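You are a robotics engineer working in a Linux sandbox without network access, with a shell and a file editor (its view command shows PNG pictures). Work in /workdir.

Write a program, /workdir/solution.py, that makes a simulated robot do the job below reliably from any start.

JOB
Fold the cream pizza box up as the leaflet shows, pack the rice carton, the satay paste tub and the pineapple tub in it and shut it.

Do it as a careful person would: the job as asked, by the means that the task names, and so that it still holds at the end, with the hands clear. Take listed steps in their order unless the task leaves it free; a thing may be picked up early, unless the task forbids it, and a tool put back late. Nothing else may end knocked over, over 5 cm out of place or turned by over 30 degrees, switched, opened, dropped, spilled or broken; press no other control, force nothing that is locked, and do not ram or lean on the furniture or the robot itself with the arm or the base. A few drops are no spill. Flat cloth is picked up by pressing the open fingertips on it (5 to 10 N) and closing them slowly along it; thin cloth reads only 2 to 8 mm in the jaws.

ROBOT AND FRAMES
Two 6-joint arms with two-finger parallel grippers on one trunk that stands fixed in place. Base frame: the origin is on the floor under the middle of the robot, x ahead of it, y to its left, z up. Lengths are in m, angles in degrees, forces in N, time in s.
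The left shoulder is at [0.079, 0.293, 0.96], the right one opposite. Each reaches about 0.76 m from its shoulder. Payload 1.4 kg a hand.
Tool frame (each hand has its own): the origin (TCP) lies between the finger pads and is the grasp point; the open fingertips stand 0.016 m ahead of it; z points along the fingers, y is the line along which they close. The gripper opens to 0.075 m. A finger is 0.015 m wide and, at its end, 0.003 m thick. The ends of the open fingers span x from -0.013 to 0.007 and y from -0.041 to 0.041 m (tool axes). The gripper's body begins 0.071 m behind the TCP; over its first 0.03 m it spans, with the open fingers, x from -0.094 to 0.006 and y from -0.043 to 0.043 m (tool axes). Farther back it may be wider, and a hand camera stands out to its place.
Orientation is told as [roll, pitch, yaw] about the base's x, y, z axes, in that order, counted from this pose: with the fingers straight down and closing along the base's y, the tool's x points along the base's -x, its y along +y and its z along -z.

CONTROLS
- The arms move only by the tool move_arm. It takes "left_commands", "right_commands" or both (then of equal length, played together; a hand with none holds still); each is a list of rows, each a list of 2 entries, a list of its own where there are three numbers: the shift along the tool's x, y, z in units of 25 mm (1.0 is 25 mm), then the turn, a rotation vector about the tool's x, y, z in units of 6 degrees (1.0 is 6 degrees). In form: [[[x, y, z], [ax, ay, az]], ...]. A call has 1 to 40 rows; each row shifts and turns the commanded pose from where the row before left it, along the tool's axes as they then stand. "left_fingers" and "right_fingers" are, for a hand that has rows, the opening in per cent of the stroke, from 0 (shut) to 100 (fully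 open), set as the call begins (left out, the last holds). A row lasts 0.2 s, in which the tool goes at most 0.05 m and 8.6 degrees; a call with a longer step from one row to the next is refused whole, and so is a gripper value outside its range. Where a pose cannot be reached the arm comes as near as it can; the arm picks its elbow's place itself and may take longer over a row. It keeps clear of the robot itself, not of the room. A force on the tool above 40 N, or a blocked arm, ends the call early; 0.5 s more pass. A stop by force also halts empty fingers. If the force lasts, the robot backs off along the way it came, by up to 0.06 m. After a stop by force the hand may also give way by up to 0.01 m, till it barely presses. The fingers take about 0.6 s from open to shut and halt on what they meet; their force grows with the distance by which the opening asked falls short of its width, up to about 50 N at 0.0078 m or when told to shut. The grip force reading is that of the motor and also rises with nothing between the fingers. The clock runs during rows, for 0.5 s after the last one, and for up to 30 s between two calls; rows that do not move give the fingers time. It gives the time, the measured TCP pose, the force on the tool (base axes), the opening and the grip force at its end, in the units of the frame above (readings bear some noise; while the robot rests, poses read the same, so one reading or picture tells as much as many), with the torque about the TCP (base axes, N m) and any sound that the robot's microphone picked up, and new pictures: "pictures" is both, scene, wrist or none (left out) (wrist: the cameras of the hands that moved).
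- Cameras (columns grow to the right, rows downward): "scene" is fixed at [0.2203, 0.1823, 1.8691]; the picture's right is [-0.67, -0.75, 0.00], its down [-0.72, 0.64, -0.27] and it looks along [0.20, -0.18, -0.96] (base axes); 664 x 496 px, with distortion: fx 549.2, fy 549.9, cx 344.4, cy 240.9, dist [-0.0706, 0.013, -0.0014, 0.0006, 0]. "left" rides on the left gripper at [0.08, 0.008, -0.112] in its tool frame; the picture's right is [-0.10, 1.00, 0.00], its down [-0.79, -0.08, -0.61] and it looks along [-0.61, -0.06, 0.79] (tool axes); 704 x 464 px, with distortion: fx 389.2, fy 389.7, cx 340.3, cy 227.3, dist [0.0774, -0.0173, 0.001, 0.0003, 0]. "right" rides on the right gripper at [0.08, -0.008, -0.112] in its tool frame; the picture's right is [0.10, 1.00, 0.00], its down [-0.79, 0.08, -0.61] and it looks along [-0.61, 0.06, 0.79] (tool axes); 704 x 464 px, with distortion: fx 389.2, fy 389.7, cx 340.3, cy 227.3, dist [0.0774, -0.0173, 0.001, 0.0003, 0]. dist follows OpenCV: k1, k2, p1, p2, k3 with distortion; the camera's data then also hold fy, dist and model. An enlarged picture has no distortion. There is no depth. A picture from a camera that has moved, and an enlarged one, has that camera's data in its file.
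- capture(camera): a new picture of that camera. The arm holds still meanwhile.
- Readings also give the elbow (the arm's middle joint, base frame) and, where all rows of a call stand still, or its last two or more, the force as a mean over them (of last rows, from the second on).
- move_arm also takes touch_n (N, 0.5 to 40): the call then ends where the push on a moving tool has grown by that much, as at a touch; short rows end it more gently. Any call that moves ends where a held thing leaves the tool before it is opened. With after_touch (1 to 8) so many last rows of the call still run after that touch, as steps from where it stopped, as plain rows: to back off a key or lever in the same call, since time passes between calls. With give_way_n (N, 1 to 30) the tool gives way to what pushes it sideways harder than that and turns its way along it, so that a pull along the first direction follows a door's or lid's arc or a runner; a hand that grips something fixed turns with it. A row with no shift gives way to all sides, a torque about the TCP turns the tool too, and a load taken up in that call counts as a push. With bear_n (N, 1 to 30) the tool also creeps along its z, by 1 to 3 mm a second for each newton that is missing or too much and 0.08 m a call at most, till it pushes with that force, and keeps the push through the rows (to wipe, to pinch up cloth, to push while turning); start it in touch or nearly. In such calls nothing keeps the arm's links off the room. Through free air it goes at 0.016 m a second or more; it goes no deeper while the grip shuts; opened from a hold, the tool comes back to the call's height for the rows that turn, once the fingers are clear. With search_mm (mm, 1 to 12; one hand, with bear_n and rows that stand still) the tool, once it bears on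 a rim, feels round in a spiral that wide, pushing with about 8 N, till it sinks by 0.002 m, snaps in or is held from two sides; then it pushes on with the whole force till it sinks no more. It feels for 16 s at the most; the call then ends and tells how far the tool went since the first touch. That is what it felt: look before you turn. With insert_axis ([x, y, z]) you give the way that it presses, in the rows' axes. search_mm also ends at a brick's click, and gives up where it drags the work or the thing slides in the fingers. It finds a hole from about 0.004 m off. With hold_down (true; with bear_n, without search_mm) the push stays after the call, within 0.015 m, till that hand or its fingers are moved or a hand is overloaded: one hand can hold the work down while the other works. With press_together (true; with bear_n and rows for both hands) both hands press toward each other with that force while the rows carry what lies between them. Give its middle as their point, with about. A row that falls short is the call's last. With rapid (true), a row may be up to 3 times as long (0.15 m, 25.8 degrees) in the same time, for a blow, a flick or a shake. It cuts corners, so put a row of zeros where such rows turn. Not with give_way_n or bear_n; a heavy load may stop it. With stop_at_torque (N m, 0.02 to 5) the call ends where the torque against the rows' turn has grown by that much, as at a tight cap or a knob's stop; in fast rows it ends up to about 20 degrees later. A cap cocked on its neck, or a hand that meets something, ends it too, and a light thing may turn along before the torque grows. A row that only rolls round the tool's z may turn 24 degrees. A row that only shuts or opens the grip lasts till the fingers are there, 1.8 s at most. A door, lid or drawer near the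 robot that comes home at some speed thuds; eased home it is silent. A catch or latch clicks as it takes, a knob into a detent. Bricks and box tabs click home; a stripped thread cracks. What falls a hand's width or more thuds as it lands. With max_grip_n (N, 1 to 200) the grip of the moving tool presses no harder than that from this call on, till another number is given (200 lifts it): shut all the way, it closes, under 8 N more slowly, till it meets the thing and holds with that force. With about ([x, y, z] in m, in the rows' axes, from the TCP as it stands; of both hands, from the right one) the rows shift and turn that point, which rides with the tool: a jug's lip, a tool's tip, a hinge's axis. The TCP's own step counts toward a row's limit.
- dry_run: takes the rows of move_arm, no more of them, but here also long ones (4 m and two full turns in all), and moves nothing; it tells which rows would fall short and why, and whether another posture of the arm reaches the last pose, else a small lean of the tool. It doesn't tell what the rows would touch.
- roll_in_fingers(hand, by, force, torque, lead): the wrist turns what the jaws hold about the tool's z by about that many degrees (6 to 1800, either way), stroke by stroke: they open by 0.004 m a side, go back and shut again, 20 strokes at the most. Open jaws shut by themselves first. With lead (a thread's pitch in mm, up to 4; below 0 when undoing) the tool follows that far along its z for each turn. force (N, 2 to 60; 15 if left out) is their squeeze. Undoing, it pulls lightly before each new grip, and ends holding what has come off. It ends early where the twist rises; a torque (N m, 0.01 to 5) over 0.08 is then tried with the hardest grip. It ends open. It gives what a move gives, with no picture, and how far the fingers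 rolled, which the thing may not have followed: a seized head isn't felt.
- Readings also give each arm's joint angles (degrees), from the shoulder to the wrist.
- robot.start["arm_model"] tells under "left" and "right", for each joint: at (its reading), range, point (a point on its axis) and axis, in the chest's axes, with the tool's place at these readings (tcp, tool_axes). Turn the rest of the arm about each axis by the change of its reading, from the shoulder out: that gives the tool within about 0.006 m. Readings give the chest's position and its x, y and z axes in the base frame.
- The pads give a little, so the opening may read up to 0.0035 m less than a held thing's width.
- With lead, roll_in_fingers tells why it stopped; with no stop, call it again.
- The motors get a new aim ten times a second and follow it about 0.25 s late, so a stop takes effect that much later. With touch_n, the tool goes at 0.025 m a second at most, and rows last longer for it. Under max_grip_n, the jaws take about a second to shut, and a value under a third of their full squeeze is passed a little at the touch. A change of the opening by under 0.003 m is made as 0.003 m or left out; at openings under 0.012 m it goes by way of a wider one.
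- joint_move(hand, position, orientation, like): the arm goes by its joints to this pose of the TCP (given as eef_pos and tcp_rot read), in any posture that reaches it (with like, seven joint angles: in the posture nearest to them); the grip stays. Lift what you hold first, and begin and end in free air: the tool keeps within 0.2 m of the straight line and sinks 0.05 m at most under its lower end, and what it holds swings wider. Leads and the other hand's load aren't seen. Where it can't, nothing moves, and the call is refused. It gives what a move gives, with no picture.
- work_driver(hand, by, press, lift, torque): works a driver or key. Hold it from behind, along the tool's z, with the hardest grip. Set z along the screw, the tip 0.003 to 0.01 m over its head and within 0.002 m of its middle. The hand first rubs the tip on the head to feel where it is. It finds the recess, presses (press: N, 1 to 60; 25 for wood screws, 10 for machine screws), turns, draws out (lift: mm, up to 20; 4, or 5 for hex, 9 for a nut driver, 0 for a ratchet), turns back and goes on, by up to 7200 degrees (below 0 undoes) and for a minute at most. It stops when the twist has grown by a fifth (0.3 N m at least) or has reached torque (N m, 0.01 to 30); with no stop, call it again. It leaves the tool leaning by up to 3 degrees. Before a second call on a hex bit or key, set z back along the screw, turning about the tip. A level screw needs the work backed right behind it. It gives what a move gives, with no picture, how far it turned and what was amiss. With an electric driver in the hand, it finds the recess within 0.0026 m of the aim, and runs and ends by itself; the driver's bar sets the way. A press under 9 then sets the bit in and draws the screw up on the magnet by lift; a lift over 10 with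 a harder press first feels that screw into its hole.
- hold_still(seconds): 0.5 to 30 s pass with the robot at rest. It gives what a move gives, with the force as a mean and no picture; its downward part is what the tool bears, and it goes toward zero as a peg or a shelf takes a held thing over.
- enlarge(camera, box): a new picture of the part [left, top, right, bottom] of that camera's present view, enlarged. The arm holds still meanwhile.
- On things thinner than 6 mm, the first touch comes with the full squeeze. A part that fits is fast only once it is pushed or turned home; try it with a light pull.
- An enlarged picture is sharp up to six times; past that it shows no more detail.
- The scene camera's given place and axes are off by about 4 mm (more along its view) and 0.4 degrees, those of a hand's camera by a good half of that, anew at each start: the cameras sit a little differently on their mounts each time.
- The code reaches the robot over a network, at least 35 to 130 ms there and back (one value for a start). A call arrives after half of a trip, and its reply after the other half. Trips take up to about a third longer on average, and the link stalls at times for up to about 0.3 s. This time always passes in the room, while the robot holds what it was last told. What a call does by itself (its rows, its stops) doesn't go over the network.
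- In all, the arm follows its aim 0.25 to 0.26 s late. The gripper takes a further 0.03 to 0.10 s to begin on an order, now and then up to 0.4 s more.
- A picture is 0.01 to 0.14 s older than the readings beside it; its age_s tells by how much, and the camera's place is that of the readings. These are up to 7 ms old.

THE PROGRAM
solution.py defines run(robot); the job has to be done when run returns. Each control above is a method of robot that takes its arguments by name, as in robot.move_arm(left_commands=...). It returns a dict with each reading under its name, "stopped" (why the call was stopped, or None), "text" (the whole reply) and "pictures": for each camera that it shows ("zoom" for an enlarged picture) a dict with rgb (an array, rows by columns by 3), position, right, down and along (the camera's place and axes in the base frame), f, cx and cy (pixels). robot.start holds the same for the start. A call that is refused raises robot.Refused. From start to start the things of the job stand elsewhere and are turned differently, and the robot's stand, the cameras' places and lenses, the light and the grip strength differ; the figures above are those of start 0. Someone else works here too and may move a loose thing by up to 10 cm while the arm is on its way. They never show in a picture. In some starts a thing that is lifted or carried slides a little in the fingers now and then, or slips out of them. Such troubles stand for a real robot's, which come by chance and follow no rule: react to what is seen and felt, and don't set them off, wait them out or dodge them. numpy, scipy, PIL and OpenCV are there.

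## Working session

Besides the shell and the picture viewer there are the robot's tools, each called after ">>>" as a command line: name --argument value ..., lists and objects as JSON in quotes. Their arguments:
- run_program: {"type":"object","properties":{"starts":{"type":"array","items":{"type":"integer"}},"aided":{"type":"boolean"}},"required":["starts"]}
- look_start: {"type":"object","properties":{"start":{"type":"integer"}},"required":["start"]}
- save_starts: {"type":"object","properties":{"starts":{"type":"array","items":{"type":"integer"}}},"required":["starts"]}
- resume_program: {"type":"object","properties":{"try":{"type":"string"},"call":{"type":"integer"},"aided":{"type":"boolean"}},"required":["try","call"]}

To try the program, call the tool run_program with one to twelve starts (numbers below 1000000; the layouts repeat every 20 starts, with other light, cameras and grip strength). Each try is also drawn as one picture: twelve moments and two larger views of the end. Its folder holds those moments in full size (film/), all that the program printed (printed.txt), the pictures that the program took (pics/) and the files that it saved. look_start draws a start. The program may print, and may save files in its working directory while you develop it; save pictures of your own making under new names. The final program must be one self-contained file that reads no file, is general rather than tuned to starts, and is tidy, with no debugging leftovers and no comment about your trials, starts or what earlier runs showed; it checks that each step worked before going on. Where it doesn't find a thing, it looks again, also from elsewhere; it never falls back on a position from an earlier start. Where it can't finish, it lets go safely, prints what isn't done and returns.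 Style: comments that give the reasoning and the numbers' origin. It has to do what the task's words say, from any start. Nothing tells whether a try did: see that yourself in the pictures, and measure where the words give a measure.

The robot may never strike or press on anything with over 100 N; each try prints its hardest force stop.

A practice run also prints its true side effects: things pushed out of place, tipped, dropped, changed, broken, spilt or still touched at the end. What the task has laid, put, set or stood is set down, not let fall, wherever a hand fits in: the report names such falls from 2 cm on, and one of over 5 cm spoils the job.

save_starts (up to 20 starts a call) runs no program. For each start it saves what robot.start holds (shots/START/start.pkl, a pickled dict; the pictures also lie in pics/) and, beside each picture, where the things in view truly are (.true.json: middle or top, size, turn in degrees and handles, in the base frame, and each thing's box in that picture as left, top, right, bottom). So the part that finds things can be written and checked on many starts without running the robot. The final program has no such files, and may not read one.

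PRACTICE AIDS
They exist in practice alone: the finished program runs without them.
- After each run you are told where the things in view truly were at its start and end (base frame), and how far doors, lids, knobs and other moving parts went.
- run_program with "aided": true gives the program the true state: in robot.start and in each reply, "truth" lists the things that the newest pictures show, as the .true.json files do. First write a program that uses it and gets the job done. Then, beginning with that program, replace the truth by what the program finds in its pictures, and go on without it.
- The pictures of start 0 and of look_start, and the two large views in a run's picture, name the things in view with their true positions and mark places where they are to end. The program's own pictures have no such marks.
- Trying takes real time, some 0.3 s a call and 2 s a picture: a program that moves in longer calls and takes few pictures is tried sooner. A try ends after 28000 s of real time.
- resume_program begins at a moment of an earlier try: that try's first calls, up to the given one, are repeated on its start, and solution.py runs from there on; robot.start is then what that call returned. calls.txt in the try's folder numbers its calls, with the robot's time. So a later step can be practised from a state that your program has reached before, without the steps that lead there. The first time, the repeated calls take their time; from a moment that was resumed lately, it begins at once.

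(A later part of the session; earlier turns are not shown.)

>>> run_program --starts '[46,41,54,43,44,49,56,59]' --aided true

```text
start 46: the program ran to its end; ended at 1984 s after 1265 calls; force stops 0; side effects: none; picture: runs/104_start46/film.png
truly, at the start (base frame, m): cream pizza box middle [0.266, 0.206, 0.742], turned 28.0 degrees; rice carton middle [0.287, -0.173, 0.764], turned 139.0 degrees; cream pizza box inside top [0.266, 0.207, 0.743], turned 28.0 degrees; satay paste tub middle [0.399, -0.042, 0.765], turned 139.0 degrees; pineapple tub middle [0.344, -0.106, 0.765], turned 139.0 degrees; rice kit board middle [0.344, -0.106, 0.744], turned 139.0 degrees; cream pizza box right front ear middle [0.411, 0.156, 0.742], turned to 0.0 degrees (shut 90.0, open 0.0); cream pizza box front wall middle [0.318, 0.109, 0.742], turned to -0.0 degrees (shut 90.0, open 0.0); cream pizza box right side middle [0.358, 0.255, 0.742], turned to -0.0 degrees (shut 90.0, open 0.0); cream pizza box wall top middle [0.33, 0.086, 0.742], turned to 0.0 degrees (shut 90.0, open 0.0); cream pizza box inner wall middle [0.342, 0.064, 0.742], turned to 0.0 degrees (shut 90.0, open 0.0); cream pizza box left front ear middle [0.227, 0.058, 0.742], turned to 0.0 degrees (shut 90.0, open 0.0); cream pizza box left side middle [0.175, 0.157, 0.742], turned to -0.0 degrees (shut 90.0, open 0.0); cream pizza box right back ear middle [0.307, 0.35, 0.742], turned to -0.0 degrees (shut 90.0, open 0.0); cream pizza box back wall middle [0.215, 0.302, 0.742], turned to -0.0 degrees (shut 90.0, open 0.0); pizza box leaflet middle [0.605, 0.032, 0.873], turned -88.0 degrees
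truly, at the end (base frame, m): cream pizza box middle [0.408, 0.157, 0.741], turned 13.0 degrees; rice carton middle [0.394, 0.196, 0.758], turned -168.0 degrees; cream pizza box inside top [0.408, 0.159, 0.743], turned 13.0 degrees; satay paste tub middle [0.377, 0.119, 0.759], turned 151.0 degrees; pineapple tub middle [0.446, 0.135, 0.759], turned 136.0 degrees; cream pizza box left lid wing middle [0.29, 0.327, 0.819], turned to 89.1 degrees (shut 90.0, open 0.0); cream pizza box lid flap middle [0.349, 0.418, 0.86], turned to 67.2 degrees (shut 90.0, open 0.0); cream pizza box lid middle [0.365, 0.35, 0.803], turned to 0.1 degrees (shut 90.0, open 0.0); cream pizza box right lid wing middle [0.45, 0.365, 0.817], turned to 57.9 degrees (shut 90.0, open 0.0); cream pizza box left back ear middle [0.335, 0.226, 0.764], turned to 90.2 degrees (shut 90.0, open 0.0); cream pizza box back wall middle [0.385, 0.261, 0.752], turned to 28.8 degrees (shut 90.0, open 0.0); cream pizza box wall top middle [0.426, 0.076, 0.787], turned to 86.2 degrees (shut 90.0, open 0.0); cream pizza box right back ear middle [0.445, 0.251, 0.764], turned to 90.9 degrees (shut 90.0, open 0.0); cream pizza box front wall middle [0.427, 0.073, 0.764], turned to 89.4 degrees (shut 90.0, open 0.0); cream pizza box inner wall middle [0.426, 0.08, 0.765], turned to 92.8 degrees (shut 90.0, open 0.0); cream pizza box left side middle [0.329, 0.139, 0.764], turned to 90.6 degrees (shut 90.0, open 0.0)
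truly, parts that move: cream pizza box right front ear turns from 90 (shut) to 0 (open) degrees: 0 at the start, -15.9 to 147.8 on the way, 89.6 at the end; cream pizza box front wall turns from 90 (shut) to 0 (open) degrees: -0 at the start, -7.1 to 91.2 on the way, 89.4 at the end; cream pizza box right side turns from 90 (shut) to 0 (open) degrees: -0 at the start, -0 to 141.9 on the way, 88.9 at the end; cream pizza box wall top turns from 90 (shut) to 0 (open) degrees: 0 at the start, 0 to 98.7 on the way, 86.2 at the end; cream pizza box inner wall turns from 90 (shut) to 0 (open) degrees: 0 at the start, 0 to 110.4 on the way, 92.8 at the end; cream pizza box left front ear turns from 90 (shut) to 0 (open) degrees: 0 at the start, -78.6 to 155.2 on the way, 89.6 at the end; cream pizza box left side turns from 90 (shut) to 0 (open) degrees: -0 at the start, -0 to 160.8 on the way, 90.6 at the end; cream pizza box right back ear turns from 90 (shut) to 0 (open) degrees: -0 at the start, -15.9 to 156.3 on the way, 90.9 at the end
finding the blank and what lies round it: the hands do not see the blank where it was thought to be
shutting the lid: the box has been moved
shutting the lid: the box has been moved
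shutting the lid: the box has been moved
shutting the lid: the box has been moved

start 41: the program ran to its end; ended at 1765 s after 1172 calls; force stops 0; side effects: none; picture: runs/104_start41/film.png
truly, at the start (base frame, m): cream pizza box middle [0.347, 0.187, 0.742], turned 35.0 degrees; rice carton middle [0.445, -0.191, 0.764], turned -127.0 degrees; cream pizza box inside top [0.346, 0.188, 0.743], turned 35.0 degrees; satay paste tub middle [0.308, -0.086, 0.765], turned -127.0 degrees; pineapple tub middle [0.375, -0.138, 0.765], turned -127.0 degrees; cream pizza box left side middle [0.261, 0.128, 0.742], turned to -0.0 degrees (shut 90.0, open 0.0); cream pizza box left back ear middle [0.2, 0.218, 0.742], turned to -0.0 degrees (shut 90.0, open 0.0); cream pizza box left front ear middle [0.325, 0.036, 0.742], turned to 0.0 degrees (shut 90.0, open 0.0); cream pizza box back wall middle [0.285, 0.277, 0.742], turned to -0.0 degrees (shut 90.0, open 0.0); cream pizza box front wall middle [0.409, 0.097, 0.742], turned to -0.0 degrees (shut 90.0, open 0.0); cream pizza box wall top middle [0.424, 0.076, 0.742], turned to 0.0 degrees (shut 90.0, open 0.0); cream pizza box right side middle [0.433, 0.246, 0.742], turned to -0.0 degrees (shut 90.0, open 0.0); cream pizza box inner wall middle [0.438, 0.055, 0.742], turned to 0.0 degrees (shut 90.0, open 0.0); cream pizza box right back ear middle [0.371, 0.336, 0.742], turned to -0.0 degrees (shut 90.0, open 0.0); cream pizza box right front ear middle [0.496, 0.154, 0.742], turned to -0.0 degrees (shut 90.0, open 0.0); cream pizza box left lid wing middle [0.147, 0.312, 0.741], turned to 0.0 degrees (shut 90.0, open 0.0)
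truly, at the end (base frame, m): cream pizza box middle [0.435, 0.104, 0.741], turned -3.0 degrees; rice carton middle [0.432, 0.142, 0.758], turned 175.0 degrees; cream pizza box inside top [0.435, 0.106, 0.743], turned -3.0 degrees; satay paste tub middle [0.388, 0.074, 0.759], turned -87.0 degrees; pineapple tub middle [0.471, 0.07, 0.759], turned -117.0 degrees; cream pizza box lid flap middle [0.45, 0.373, 0.857], turned to 67.5 degrees (shut 90.0, open 0.0); cream pizza box left lid wing middle [0.369, 0.301, 0.818], turned to 88.0 degrees (shut 90.0, open 0.0); cream pizza box lid middle [0.446, 0.303, 0.801], turned to -1.1 degrees (shut 90.0, open 0.0); cream pizza box right lid wing middle [0.523, 0.293, 0.818], turned to 88.2 degrees (shut 90.0, open 0.0); cream pizza box back wall middle [0.441, 0.211, 0.752], turned to 28.8 degrees (shut 90.0, open 0.0); cream pizza box left back ear middle [0.384, 0.191, 0.764], turned to 89.9 degrees (shut 90.0, open 0.0); cream pizza box left side middle [0.354, 0.109, 0.764], turned to 90.5 degrees (shut 90.0, open 0.0); cream pizza box right back ear middle [0.496, 0.184, 0.764], turned to 90.4 degrees (shut 90.0, open 0.0); cream pizza box wall top middle [0.431, 0.021, 0.787], turned to 85.4 degrees (shut 90.0, open 0.0); cream pizza box left front ear middle [0.378, 0.024, 0.764], turned to 89.6 degrees (shut 90.0, open 0.0); cream pizza box inner wall middle [0.431, 0.025, 0.765], turned to 93.6 degrees (shut 90.0, open 0.0)
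truly, parts that move: cream pizza box left side turns from 90 (shut) to 0 (open) degrees: -0 at the start, -0 to 160.8 on the way, 90.5 at the end; cream pizza box left back ear turns from 90 (shut) to 0 (open) degrees: -0 at the start, -78.5 to 156.5 on the way, 89.9 at the end; cream pizza box left front ear turns from 90 (shut) to 0 (open) degrees: 0 at the start, -78.5 to 155.4 on the way, 89.6 at the end; cream pizza box back wall turns from 90 (shut) to 0 (open) degrees: -0 at the start, -0 to 55.5 on the way, 28.8 at the end; cream pizza box front wall turns from 90 (shut) to 0 (open) degrees: -0 at the start, -6.5 to 91.4 on the way, 89.4 at the end; cream pizza box wall top turns from 90 (shut) to 0 (open) degrees: 0 at the start, 0 to 98.3 on the way, 85.4 at the end; cream pizza box right side turns from 90 (shut) to 0 (open) degrees: -0 at the start, -0 to 139.1 on the way, 88.9 at the end; cream pizza box inner wall turns from 90 (shut) to 0 (open) degrees: 0 at the start, 0 to 110.6 on the way, 93.6 at the end
folding the front: the box has been moved
shutting the lid: the box has been moved
shutting the lid: the box has been moved
shutting the lid: the box has been moved
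shutting the lid: the box has been moved

start 54: the program ran to its end; ended at 1360 s after 920 calls; force stops 0; side effects: none; picture: runs/104_start54/film.png
truly, at the start (base frame, m): cream pizza box middle [0.385, 0.036, 0.742], turned -4.0 degrees; rice carton middle [0.541, -0.269, 0.764], turned -99.0 degrees; cream pizza box inside top [0.385, 0.038, 0.743], turned -4.0 degrees; satay paste tub middle [0.37, -0.243, 0.765], turned -99.0 degrees; pineapple tub middle [0.454, -0.256, 0.765], turned -99.0 degrees; cream pizza box left side middle [0.281, 0.043, 0.742], turned to -0.0 degrees (shut 90.0, open 0.0); cream pizza box left back ear middle [0.288, 0.151, 0.742], turned to -0.0 degrees (shut 90.0, open 0.0); cream pizza box left front ear middle [0.274, -0.069, 0.742], turned to -0.0 degrees (shut 90.0, open 0.0); cream pizza box back wall middle [0.392, 0.145, 0.742], turned to -0.0 degrees (shut 90.0, open 0.0); cream pizza box front wall middle [0.377, -0.073, 0.742], turned to -0.0 degrees (shut 90.0, open 0.0); cream pizza box wall top middle [0.376, -0.099, 0.742], turned to 0.0 degrees (shut 90.0, open 0.0); cream pizza box inner wall middle [0.374, -0.124, 0.742], turned to 0.0 degrees (shut 90.0, open 0.0); rice kit board middle [0.454, -0.256, 0.744], turned -99.0 degrees; cream pizza box left lid wing middle [0.305, 0.258, 0.741], turned to 0.0 degrees (shut 90.0, open 0.0); cream pizza box right side middle [0.489, 0.029, 0.742], turned to -0.0 degrees (shut 90.0, open 0.0); cream pizza box lid middle [0.399, 0.249, 0.741], turned to 0.0 degrees (shut 90.0, open 0.0)
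truly, at the end (base frame, m): cream pizza box middle [0.435, 0.066, 0.741], turned 10.0 degrees; rice carton middle [0.424, 0.101, 0.758], turned -171.0 degrees; cream pizza box inside top [0.435, 0.068, 0.743], turned 10.0 degrees; satay paste tub middle [0.399, 0.031, 0.759], turned -61.0 degrees; pineapple tub middle [0.471, 0.041, 0.759], turned -59.0 degrees; cream pizza box wall top middle [0.449, -0.016, 0.787], turned to 86.7 degrees (shut 90.0, open 0.0); cream pizza box lid flap middle [0.389, 0.33, 0.859], turned to 67.3 degrees (shut 90.0, open 0.0); cream pizza box inner wall middle [0.448, -0.012, 0.765], turned to 92.4 degrees (shut 90.0, open 0.0); cream pizza box front wall middle [0.45, -0.019, 0.764], turned to 89.4 degrees (shut 90.0, open 0.0); cream pizza box left front ear middle [0.397, -0.025, 0.764], turned to 89.6 degrees (shut 90.0, open 0.0); cream pizza box left lid wing middle [0.326, 0.242, 0.819], turned to 88.5 degrees (shut 90.0, open 0.0); cream pizza box left side middle [0.355, 0.052, 0.764], turned to 90.7 degrees (shut 90.0, open 0.0); cream pizza box right side middle [0.516, 0.08, 0.764], turned to 88.9 degrees (shut 90.0, open 0.0); cream pizza box lid middle [0.401, 0.261, 0.802], turned to -0.4 degrees (shut 90.0, open 0.0); cream pizza box left back ear middle [0.366, 0.139, 0.764], turned to 89.9 degrees (shut 90.0, open 0.0); cream pizza box right lid wing middle [0.479, 0.269, 0.819], turned to 87.9 degrees (shut 90.0, open 0.0)
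truly, parts that move: cream pizza box left side turns from 90 (shut) to 0 (open) degrees: -0 at the start, -0.1 to 160.8 on the way, 90.7 at the end; cream pizza box left back ear turns from 90 (shut) to 0 (open) degrees: -0 at the start, -78.3 to 155.8 on the way, 89.9 at the end; cream pizza box left front ear turns from 90 (shut) to 0 (open) degrees: -0 at the start, -78.3 to 157.1 on the way, 89.6 at the end; cream pizza box back wall turns from 90 (shut) to 0 (open) degrees: -0 at the start, -0 to 55 on the way, 28.9 at the end; cream pizza box front wall turns from 90 (shut) to 0 (open) degrees: -0 at the start, -0.1 to 91.4 on the way, 89.4 at the end; cream pizza box wall top turns from 90 (shut) to 0 (open) degrees: 0 at the start, 0 to 98.5 on the way, 86.7 at the end; cream pizza box inner wall turns from 90 (shut) to 0 (open) degrees: 0 at the start, 0 to 110.6 on the way, 92.4 at the end; cream pizza box left lid wing turns from 90 (shut) to 0 (open) degrees: 0 at the start, 0 to 163.4 on the way, 88.5 at the end
shutting the lid: the box has been moved
shutting the lid: the box has been moved
shutting the lid: the box has been moved
shutting the lid: the box has been moved

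start 43: the program ran to its end; ended at 1373 s after 944 calls; force stops 0; side effects: none; picture: runs/104_start43/film.png
truly, at the start (base frame, m): cream pizza box middle [0.443, 0.187, 0.742], turned -1.0 degrees; rice carton middle [0.367, -0.111, 0.764], turned 86.0 degrees; cream pizza box inside top [0.443, 0.189, 0.743], turned -1.0 degrees; satay paste tub middle [0.54, -0.123, 0.765], turned 86.0 degrees; pineapple tub middle [0.455, -0.117, 0.765], turned 86.0 degrees; cream pizza box left side middle [0.339, 0.189, 0.742], turned to -0.0 degrees (shut 90.0, open 0.0); cream pizza box left front ear middle [0.337, 0.077, 0.742], turned to -0.0 degrees (shut 90.0, open 0.0); cream pizza box left back ear middle [0.341, 0.298, 0.742], turned to -0.0 degrees (shut 90.0, open 0.0); cream pizza box front wall middle [0.441, 0.078, 0.742], turned to -0.0 degrees (shut 90.0, open 0.0); cream pizza box wall top middle [0.441, 0.052, 0.742], turned to 0.0 degrees (shut 90.0, open 0.0); cream pizza box back wall middle [0.445, 0.296, 0.742], turned to -0.0 degrees (shut 90.0, open 0.0); cream pizza box inner wall middle [0.44, 0.026, 0.742], turned to 0.0 degrees (shut 90.0, open 0.0); cream pizza box left lid wing middle [0.353, 0.405, 0.741], turned to 0.0 degrees (shut 90.0, open 0.0); cream pizza box right side middle [0.547, 0.185, 0.742], turned to -0.0 degrees (shut 90.0, open 0.0); cream pizza box lid middle [0.447, 0.4, 0.741], turned to 0.0 degrees (shut 90.0, open 0.0); cream pizza box right front ear middle [0.545, 0.073, 0.742], turned to -0.0 degrees (shut 90.0, open 0.0)
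truly, at the end (base frame, m): cream pizza box middle [0.408, 0.085, 0.741], turned 10.0 degrees; cream pizza box inside top [0.408, 0.087, 0.743], turned 10.0 degrees; cream pizza box left back ear middle [0.338, 0.158, 0.764], turned to 89.8 degrees (shut 90.0, open 0.0); cream pizza box back wall middle [0.393, 0.172, 0.764], turned to 87.5 degrees (shut 90.0, open 0.0); cream pizza box right back ear middle [0.449, 0.177, 0.764], turned to 91.2 degrees (shut 90.0, open 0.0); cream pizza box lid middle [0.407, 0.092, 0.785], turned to 93.4 degrees (shut 90.0, open 0.0); cream pizza box left lid wing middle [0.331, 0.076, 0.768], turned to 88.5 degrees (shut 90.0, open 0.0); cream pizza box left side middle [0.328, 0.071, 0.764], turned to 90.8 degrees (shut 90.0, open 0.0); rice kit board middle [0.455, -0.117, 0.744], turned 86.0 degrees; cream pizza box right lid wing middle [0.483, 0.103, 0.768], turned to 88.4 degrees (shut 90.0, open 0.0); cream pizza box right side middle [0.488, 0.1, 0.764], turned to 89.5 degrees (shut 90.0, open 0.0)
truly, parts that move: cream pizza box left side turns from 90 (shut) to 0 (open) degrees: -0 at the start, -0 to 160.5 on the way, 90.8 at the end; cream pizza box left front ear turns from 90 (shut) to 0 (open) degrees: -0 at the start, -77.5 to 153.9 on the way, 89.6 at the end; cream pizza box left back ear turns from 90 (shut) to 0 (open) degrees: -0 at the start, -77.5 to 157.1 on the way, 89.8 at the end; cream pizza box front wall turns from 90 (shut) to 0 (open) degrees: -0 at the start, -0 to 95.3 on the way, 89.4 at the end; cream pizza box wall top turns from 90 (shut) to 0 (open) degrees: 0 at the start, 0 to 98.5 on the way, 84.3 at the end; cream pizza box back wall turns from 90 (shut) to 0 (open) degrees: -0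 at the start, -0 to 90.6 on the way, 87.5 at the end; cream pizza box inner wall turns from 90 (shut) to 0 (open) degrees: 0 at the start, 0 to 110.6 on the way, 94.7 at the end; cream pizza box left lid wing turns from 90 (shut) to 0 (open) degrees: 0 at the start, 0 to 163.3 on the way, 88.5 at the end
shutting the lid: the box has been moved
shutting the lid: the box has been moved
shutting the lid: the box has been moved

start 44: the program ran to its end; ended at 1439 s after 998 calls; force stops 0; side effects: none; picture: runs/104_start44/film.png
truly, at the start (base frame, m): cream pizza box middle [0.346, 0.159, 0.742], turned -25.0 degrees; rice carton middle [0.408, -0.165, 0.764], turned -75.0 degrees; cream pizza box inside top [0.346, 0.16, 0.743], turned -25.0 degrees; satay paste tub middle [0.241, -0.21, 0.765], turned -75.0 degrees; pineapple tub middle [0.323, -0.188, 0.765], turned -75.0 degrees; rice kit board middle [0.323, -0.188, 0.744], turned -75.0 degrees; cream pizza box wall top middle [0.29, 0.036, 0.742], turned to 0.0 degrees (shut 90.0, open 0.0); cream pizza box inner wall middle [0.279, 0.013, 0.742], turned to 0.0 degrees (shut 90.0, open 0.0); cream pizza box front wall middle [0.3, 0.059, 0.742], turned to -0.0 degrees (shut 90.0, open 0.0); cream pizza box left front ear middle [0.205, 0.1, 0.742], turned to 0.0 degrees (shut 90.0, open 0.0); cream pizza box right front ear middle [0.394, 0.014, 0.742], turned to 0.0 degrees (shut 90.0, open 0.0); cream pizza box left side middle [0.251, 0.202, 0.742], turned to -0.0 degrees (shut 90.0, open 0.0); cream pizza box right side middle [0.441, 0.116, 0.742], turned to -0.0 degrees (shut 90.0, open 0.0); cream pizza box back wall middle [0.391, 0.258, 0.742], turned to -0.0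 degrees (shut 90.0, open 0.0); cream pizza box left back ear middle [0.296, 0.301, 0.742], turned to -0.0 degrees (shut 90.0, open 0.0); cream pizza box right back ear middle [0.485, 0.215, 0.742], turned to -0.0 degrees (shut 90.0, open 0.0)
truly, at the end (base frame, m): cream pizza box middle [0.419, 0.063, 0.741], turned 16.0 degrees; rice carton middle [0.406, 0.097, 0.758], turned 16.0 degrees; cream pizza box inside top [0.419, 0.064, 0.743], turned 16.0 degrees; satay paste tub middle [0.391, 0.022, 0.759], turned -15.0 degrees; pineapple tub middle [0.458, 0.041, 0.759], turned -91.0 degrees; cream pizza box lid flap middle [0.345, 0.32, 0.858], turned to 67.5 degrees (shut 90.0, open 0.0); cream pizza box left front ear middle [0.392, -0.032, 0.764], turned to 89.6 degrees (shut 90.0, open 0.0); cream pizza box lid middle [0.365, 0.253, 0.802], turned to -0.5 degrees (shut 90.0, open 0.0); cream pizza box right lid wing middle [0.441, 0.269, 0.818], turned to 88.1 degrees (shut 90.0, open 0.0); cream pizza box left lid wing middle [0.292, 0.227, 0.818], turned to 88.2 degrees (shut 90.0, open 0.0); cream pizza box wall top middle [0.442, -0.018, 0.787], turned to 86.3 degrees (shut 90.0, open 0.0); rice kit board middle [0.323, -0.188, 0.744], turned -75.0 degrees; cream pizza box left side middle [0.341, 0.04, 0.764], turned to 90.5 degrees (shut 90.0, open 0.0); cream pizza box front wall middle [0.443, -0.021, 0.764], turned to 89.4 degrees (shut 90.0, open 0.0); cream pizza box inner wall middle [0.441, -0.014, 0.765], turned to 92.8 degrees (shut 90.0, open 0.0); cream pizza box right front ear middle [0.494, -0.003, 0.765], turned to 89.6 degrees (shut 90.0, open 0.0)
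truly, parts that move: cream pizza box wall top turns from 90 (shut) to 0 (open) degrees: 0 at the start, 0 to 98.6 on the way, 86.3 at the end; cream pizza box inner wall turns from 90 (shut) to 0 (open) degrees: 0 at the start, 0 to 110.4 on the way, 92.8 at the end; cream pizza box front wall turns from 90 (shut) to 0 (open) degrees: -0 at the start, -10.1 to 91.4 on the way, 89.4 at the end; cream pizza box left front ear turns from 90 (shut) to 0 (open) degrees: 0 at the start, -75.8 to 156.9 on the way, 89.6 at the end; cream pizza box right front ear turns from 90 (shut) to 0 (open) degrees: 0 at the start, -28.3 to 142.4 on the way, 89.6 at the end; cream pizza box left side turns from 90 (shut) to 0 (open) degrees: -0 at the start, -0 to 160.8 on the way, 90.5 at the end; cream pizza box right side turns from 90 (shut) to 0 (open) degrees: -0 at the start, -0 to 146.9 on the way, 88.9 at the end; cream pizza box back wall turns from 90 (shut) to 0 (open) degrees: -0 at the start, -0 to 55.5 on the way, 28.6 at the end
shutting the lid: the box has been moved
shutting the lid: the box has been moved
shutting the lid: the box has been moved
shutting the lid: the box has been moved

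start 49: the program ran to its end; ended at 1410 s after 976 calls; force stops 0; side effects: none; picture: runs/104_start49/film.png
truly, at the start (base frame, m): cream pizza box middle [0.286, 0.176, 0.742], turned -17.0 degrees; rice carton middle [0.231, -0.244, 0.764], turned 132.0 degrees; cream pizza box inside top [0.287, 0.178, 0.743], turned -17.0 degrees; satay paste tub middle [0.359, -0.127, 0.765], turned 132.0 degrees; pineapple tub middle [0.296, -0.184, 0.765], turned 132.0 degrees; cream pizza box front wall middle [0.253, 0.072, 0.742], turned to -0.0 degrees (shut 90.0, open 0.0); cream pizza box right side middle [0.385, 0.145, 0.742], turned to -0.0 degrees (shut 90.0, open 0.0); cream pizza box right front ear middle [0.352, 0.038, 0.742], turned to -0.0 degrees (shut 90.0, open 0.0); cream pizza box wall top middle [0.246, 0.047, 0.742], turned to 0.0 degrees (shut 90.0, open 0.0); cream pizza box inner wall middle [0.238, 0.023, 0.742], turned to 0.0 degrees (shut 90.0, open 0.0); rice kit board middle [0.296, -0.184, 0.744], turned 132.0 degrees; cream pizza box left side middle [0.187, 0.207, 0.742], turned to -0.0 degrees (shut 90.0, open 0.0); cream pizza box back wall middle [0.319, 0.28, 0.742], turned to -0.0 degrees (shut 90.0, open 0.0); cream pizza box right back ear middle [0.418, 0.249, 0.742], turned to -0.0 degrees (shut 90.0, open 0.0); cream pizza box left back ear middle [0.219, 0.311, 0.742], turned to -0.0 degrees (shut 90.0, open 0.0); cream pizza box lid middle [0.35, 0.38, 0.741], turned to 0.0 degrees (shut 90.0, open 0.0)
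truly, at the end (base frame, m): cream pizza box middle [0.392, 0.071, 0.741], turned 11.0 degrees; cream pizza box inside top [0.392, 0.073, 0.743], turned 11.0 degrees; rice kit board middle [0.297, -0.184, 0.744], turned 133.0 degrees; cream pizza box left back ear middle [0.322, 0.142, 0.764], turned to 89.5 degrees (shut 90.0, open 0.0); cream pizza box back wall middle [0.376, 0.157, 0.764], turned to 87.5 degrees (shut 90.0, open 0.0); cream pizza box lid middle [0.391, 0.078, 0.784], turned to 94.1 degrees (shut 90.0, open 0.0); cream pizza box left lid wing middle [0.315, 0.061, 0.767], turned to 88.2 degrees (shut 90.0, open 0.0); cream pizza box left side middle [0.312, 0.056, 0.764], turned to 90.5 degrees (shut 90.0, open 0.0)
truly, parts that move: cream pizza box front wall turns from 90 (shut) to 0 (open) degrees: -0 at the start, -11.1 to 91.2 on the way, 89.4 at the end; cream pizza box right side turns from 90 (shut) to 0 (open) degrees: -0 at the start, -0 to 141.9 on the way, 89.5 at the end; cream pizza box right front ear turns from 90 (shut) to 0 (open) degrees: -0 at the start, -15.6 to 144.2 on the way, 89.6 at the end; cream pizza box wall top turns from 90 (shut) to 0 (open) degrees: 0 at the start, 0 to 98.5 on the way, 85.1 at the end; cream pizza box inner wall turns from 90 (shut) to 0 (open) degrees: 0 at the start, 0 to 110.2 on the way, 93.9 at the end; cream pizza box left side turns from 90 (shut) to 0 (open) degrees: -0 at the start, -0 to 160.6 on the way, 90.5 at the end; cream pizza box back wall turns from 90 (shut) to 0 (open) degrees: -0 at the start, -0.1 to 90.6 on the way, 87.5 at the end; cream pizza box right back ear turns from 90 (shut) to 0 (open) degrees: -0 at the start, -15.6 to 156.2 on the way, 91 at the end
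shutting the lid: the box has been moved

start 56: the program ran to its end; ended at 1547 s after 981 calls; force stops 0; side effects: none; picture: runs/104_start56/film.png
truly, at the start (base frame, m): cream pizza box middle [0.326, 0.243, 0.742], turned 6.0 degrees; rice carton middle [0.275, -0.032, 0.764], turned 20.0 degrees; cream pizza box inside top [0.326, 0.245, 0.743], turned 6.0 degrees; satay paste tub middle [0.334, -0.195, 0.765], turned 20.0 degrees; pineapple tub middle [0.305, -0.115, 0.765], turned 20.0 degrees; rice kit board middle [0.305, -0.115, 0.744], turned 20.0 degrees; cream pizza box front wall middle [0.338, 0.135, 0.742], turned to -0.0 degrees (shut 90.0, open 0.0); cream pizza box left front ear middle [0.234, 0.122, 0.742], turned to -0.0 degrees (shut 90.0, open 0.0); cream pizza box wall top middle [0.34, 0.109, 0.742], turned to 0.0 degrees (shut 90.0, open 0.0); cream pizza box left side middle [0.223, 0.233, 0.742], turned to -0.0 degrees (shut 90.0, open 0.0); cream pizza box inner wall middle [0.343, 0.084, 0.742], turned to 0.0 degrees (shut 90.0, open 0.0); cream pizza box right front ear middle [0.441, 0.143, 0.742], turned to -0.0 degrees (shut 90.0, open 0.0); cream pizza box right side middle [0.43, 0.254, 0.742], turned to -0.0 degrees (shut 90.0, open 0.0); cream pizza box back wall middle [0.315, 0.352, 0.742], turned to -0.0 degrees (shut 90.0, open 0.0); cream pizza box left back ear middle [0.212, 0.341, 0.742], turned to -0.0 degrees (shut 90.0, open 0.0); cream pizza box right back ear middle [0.419, 0.362, 0.742], turned to -0.0 degrees (shut 90.0, open 0.0)
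truly, at the end (base frame, m): cream pizza box middle [0.444, 0.104, 0.741], turned 18.0 degrees; rice carton middle [0.425, 0.139, 0.758], turned 18.0 degrees; cream pizza box inside top [0.443, 0.106, 0.743], turned 18.0 degrees; satay paste tub middle [0.419, 0.064, 0.759], turned 67.0 degrees; pineapple tub middle [0.48, 0.084, 0.759], turned -8.0 degrees; cream pizza box left lid wing middle [0.311, 0.264, 0.818], turned to 88.6 degrees (shut 90.0, open 0.0); cream pizza box lid flap middle [0.363, 0.358, 0.858], turned to 70.6 degrees (shut 90.0, open 0.0); cream pizza box lid middle [0.383, 0.293, 0.802], turned to -0.2 degrees (shut 90.0, open 0.0); cream pizza box wall top middle [0.469, 0.024, 0.787], turned to 84.6 degrees (shut 90.0, open 0.0); cream pizza box left front ear middle [0.419, 0.008, 0.764], turned to 89.6 degrees (shut 90.0, open 0.0); cream pizza box inner wall middle [0.468, 0.028, 0.765], turned to 94.4 degrees (shut 90.0, open 0.0); cream pizza box front wall middle [0.47, 0.021, 0.764], turned to 89.4 degrees (shut 90.0, open 0.0); cream pizza box left side middle [0.366, 0.079, 0.764], turned to 90.8 degrees (shut 90.0, open 0.0); cream pizza box right lid wing middle [0.459, 0.311, 0.818], turned to 87.6 degrees (shut 90.0, open 0.0); cream pizza box left back ear middle [0.365, 0.166, 0.764], turned to 90.4 degrees (shut 90.0, open 0.0); cream pizza box right front ear middle [0.52, 0.041, 0.765], turned to 89.6 degrees (shut 90.0, open 0.0)
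truly, parts that move: cream pizza box front wall turns from 90 (shut) to 0 (open) degrees: -0 at the start, -0.1 to 91.5 on the way, 89.4 at the end; cream pizza box left front ear turns from 90 (shut) to 0 (open) degrees: -0 at the start, -78.5 to 150.4 on the way, 89.6 at the end; cream pizza box wall top turns from 90 (shut) to 0 (open) degrees: 0 at the start, 0 to 98.5 on the way, 84.6 at the end; cream pizza box left side turns from 90 (shut) to 0 (open) degrees: -0 at the start, -0 to 160.8 on the way, 90.8 at the end; cream pizza box inner wall turns from 90 (shut) to 0 (open) degrees: 0 at the start, 0 to 108.9 on the way, 94.4 at the end; cream pizza box right front ear turns from 90 (shut) to 0 (open) degrees: -0 at the start, -11.5 to 153.8 on the way, 89.6 at the end; cream pizza box right side turns from 90 (shut) to 0 (open) degrees: -0 at the start, -0 to 139.9 on the way, 88.8 at the end; cream pizza box back wall turns from 90 (shut) to 0 (open) degrees: -0 at the start, -0 to 55.6 on the way, 28.6 at the end
folding the side+: an arm fell short of its way
shutting the lid: the box has been moved
shutting the lid: the box has been moved
shutting the lid: the box has been moved
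shutting the lid: the box has been moved

start 59: the program ran to its end; ended at 1309 s after 879 calls; force stops 0; side effects: none; picture: runs/104_start59/film.png
truly, at the start (base frame, m): cream pizza box middle [0.381, 0.211, 0.742], turned -9.0 degrees; rice carton middle [0.206, -0.149, 0.764], turned 79.0 degrees; cream pizza box inside top [0.381, 0.213, 0.743], turned -9.0 degrees; satay paste tub middle [0.376, -0.18, 0.765], turned 79.0 degrees; pineapple tub middle [0.293, -0.165, 0.765], turned 79.0 degrees; cream pizza box front wall middle [0.364, 0.103, 0.742], turned to -0.0 degrees (shut 90.0, open 0.0); cream pizza box wall top middle [0.36, 0.077, 0.742], turned to 0.0 degrees (shut 90.0, open 0.0); cream pizza box left side middle [0.278, 0.227, 0.742], turned to -0.0 degrees (shut 90.0, open 0.0); cream pizza box inner wall middle [0.356, 0.052, 0.742], turned to 0.0 degrees (shut 90.0, open 0.0); cream pizza box left front ear middle [0.261, 0.117, 0.742], turned to 0.0 degrees (shut 90.0, open 0.0); cream pizza box right side middle [0.484, 0.195, 0.742], turned to -0.0 degrees (shut 90.0, open 0.0); cream pizza box right front ear middle [0.467, 0.085, 0.742], turned to 0.0 degrees (shut 90.0, open 0.0); cream pizza box back wall middle [0.398, 0.319, 0.742], turned to -0.0 degrees (shut 90.0, open 0.0); cream pizza box left back ear middle [0.295, 0.334, 0.742], turned to -0.0 degrees (shut 90.0, open 0.0); cream pizza box right back ear middle [0.5, 0.302, 0.742], turned to -0.0 degrees (shut 90.0, open 0.0); cream pizza box lid middle [0.414, 0.422, 0.741], turned to 0.0 degrees (shut 90.0, open 0.0)
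truly, at the end (base frame, m): cream pizza box middle [0.389, 0.052, 0.741], turned 7.0 degrees; cream pizza box inside top [0.388, 0.054, 0.743], turned 7.0 degrees; rice kit board middle [0.293, -0.165, 0.744], turned 79.0 degrees; cream pizza box left back ear middle [0.322, 0.128, 0.764], turned to 89.9 degrees (shut 90.0, open 0.0); cream pizza box back wall middle [0.378, 0.139, 0.764], turned to 87.5 degrees (shut 90.0, open 0.0); cream pizza box lid middle [0.388, 0.059, 0.784], turned to 94.5 degrees (shut 90.0, open 0.0); cream pizza box left lid wing middle [0.311, 0.047, 0.766], turned to 88.7 degrees (shut 90.0, open 0.0); cream pizza box left side middle [0.307, 0.042, 0.764], turned to 89.6 degrees (shut 90.0, open 0.0); cream pizza box left front ear middle [0.346, -0.037, 0.764], turned to 89.6 degrees (shut 90.0, open 0.0)
truly, parts that move: cream pizza box front wall turns from 90 (shut) to 0 (open) degrees: -0 at the start, -0.8 to 94 on the way, 89.4 at the end; cream pizza box wall top turns from 90 (shut) to 0 (open) degrees: 0 at the start, 0 to 98.1 on the way, 87.5 at the end; cream pizza box left side turns from 90 (shut) to 0 (open) degrees: -0 at the start, -0.1 to 160.7 on the way, 89.6 at the end; cream pizza box inner wall turns from 90 (shut) to 0 (open) degrees: 0 at the start, 0 to 105.8 on the way, 91.6 at the end; cream pizza box left front ear turns from 90 (shut) to 0 (open) degrees: 0 at the start, -78.1 to 132.4 on the way, 89.6 at the end; cream pizza box right side turns from 90 (shut) to 0 (open) degrees: -0 at the start, -0 to 139.6 on the way, 89.6 at the end; cream pizza box right front ear turns from 90 (shut) to 0 (open) degrees: 0 at the start, -10.6 to 156.5 on the way, 89.6 at the end; cream pizza box back wall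 turns from 90 (shut) to 0 (open) degrees: -0 at the start, -0 to 90.6 on the way, 87.5 at the end
```

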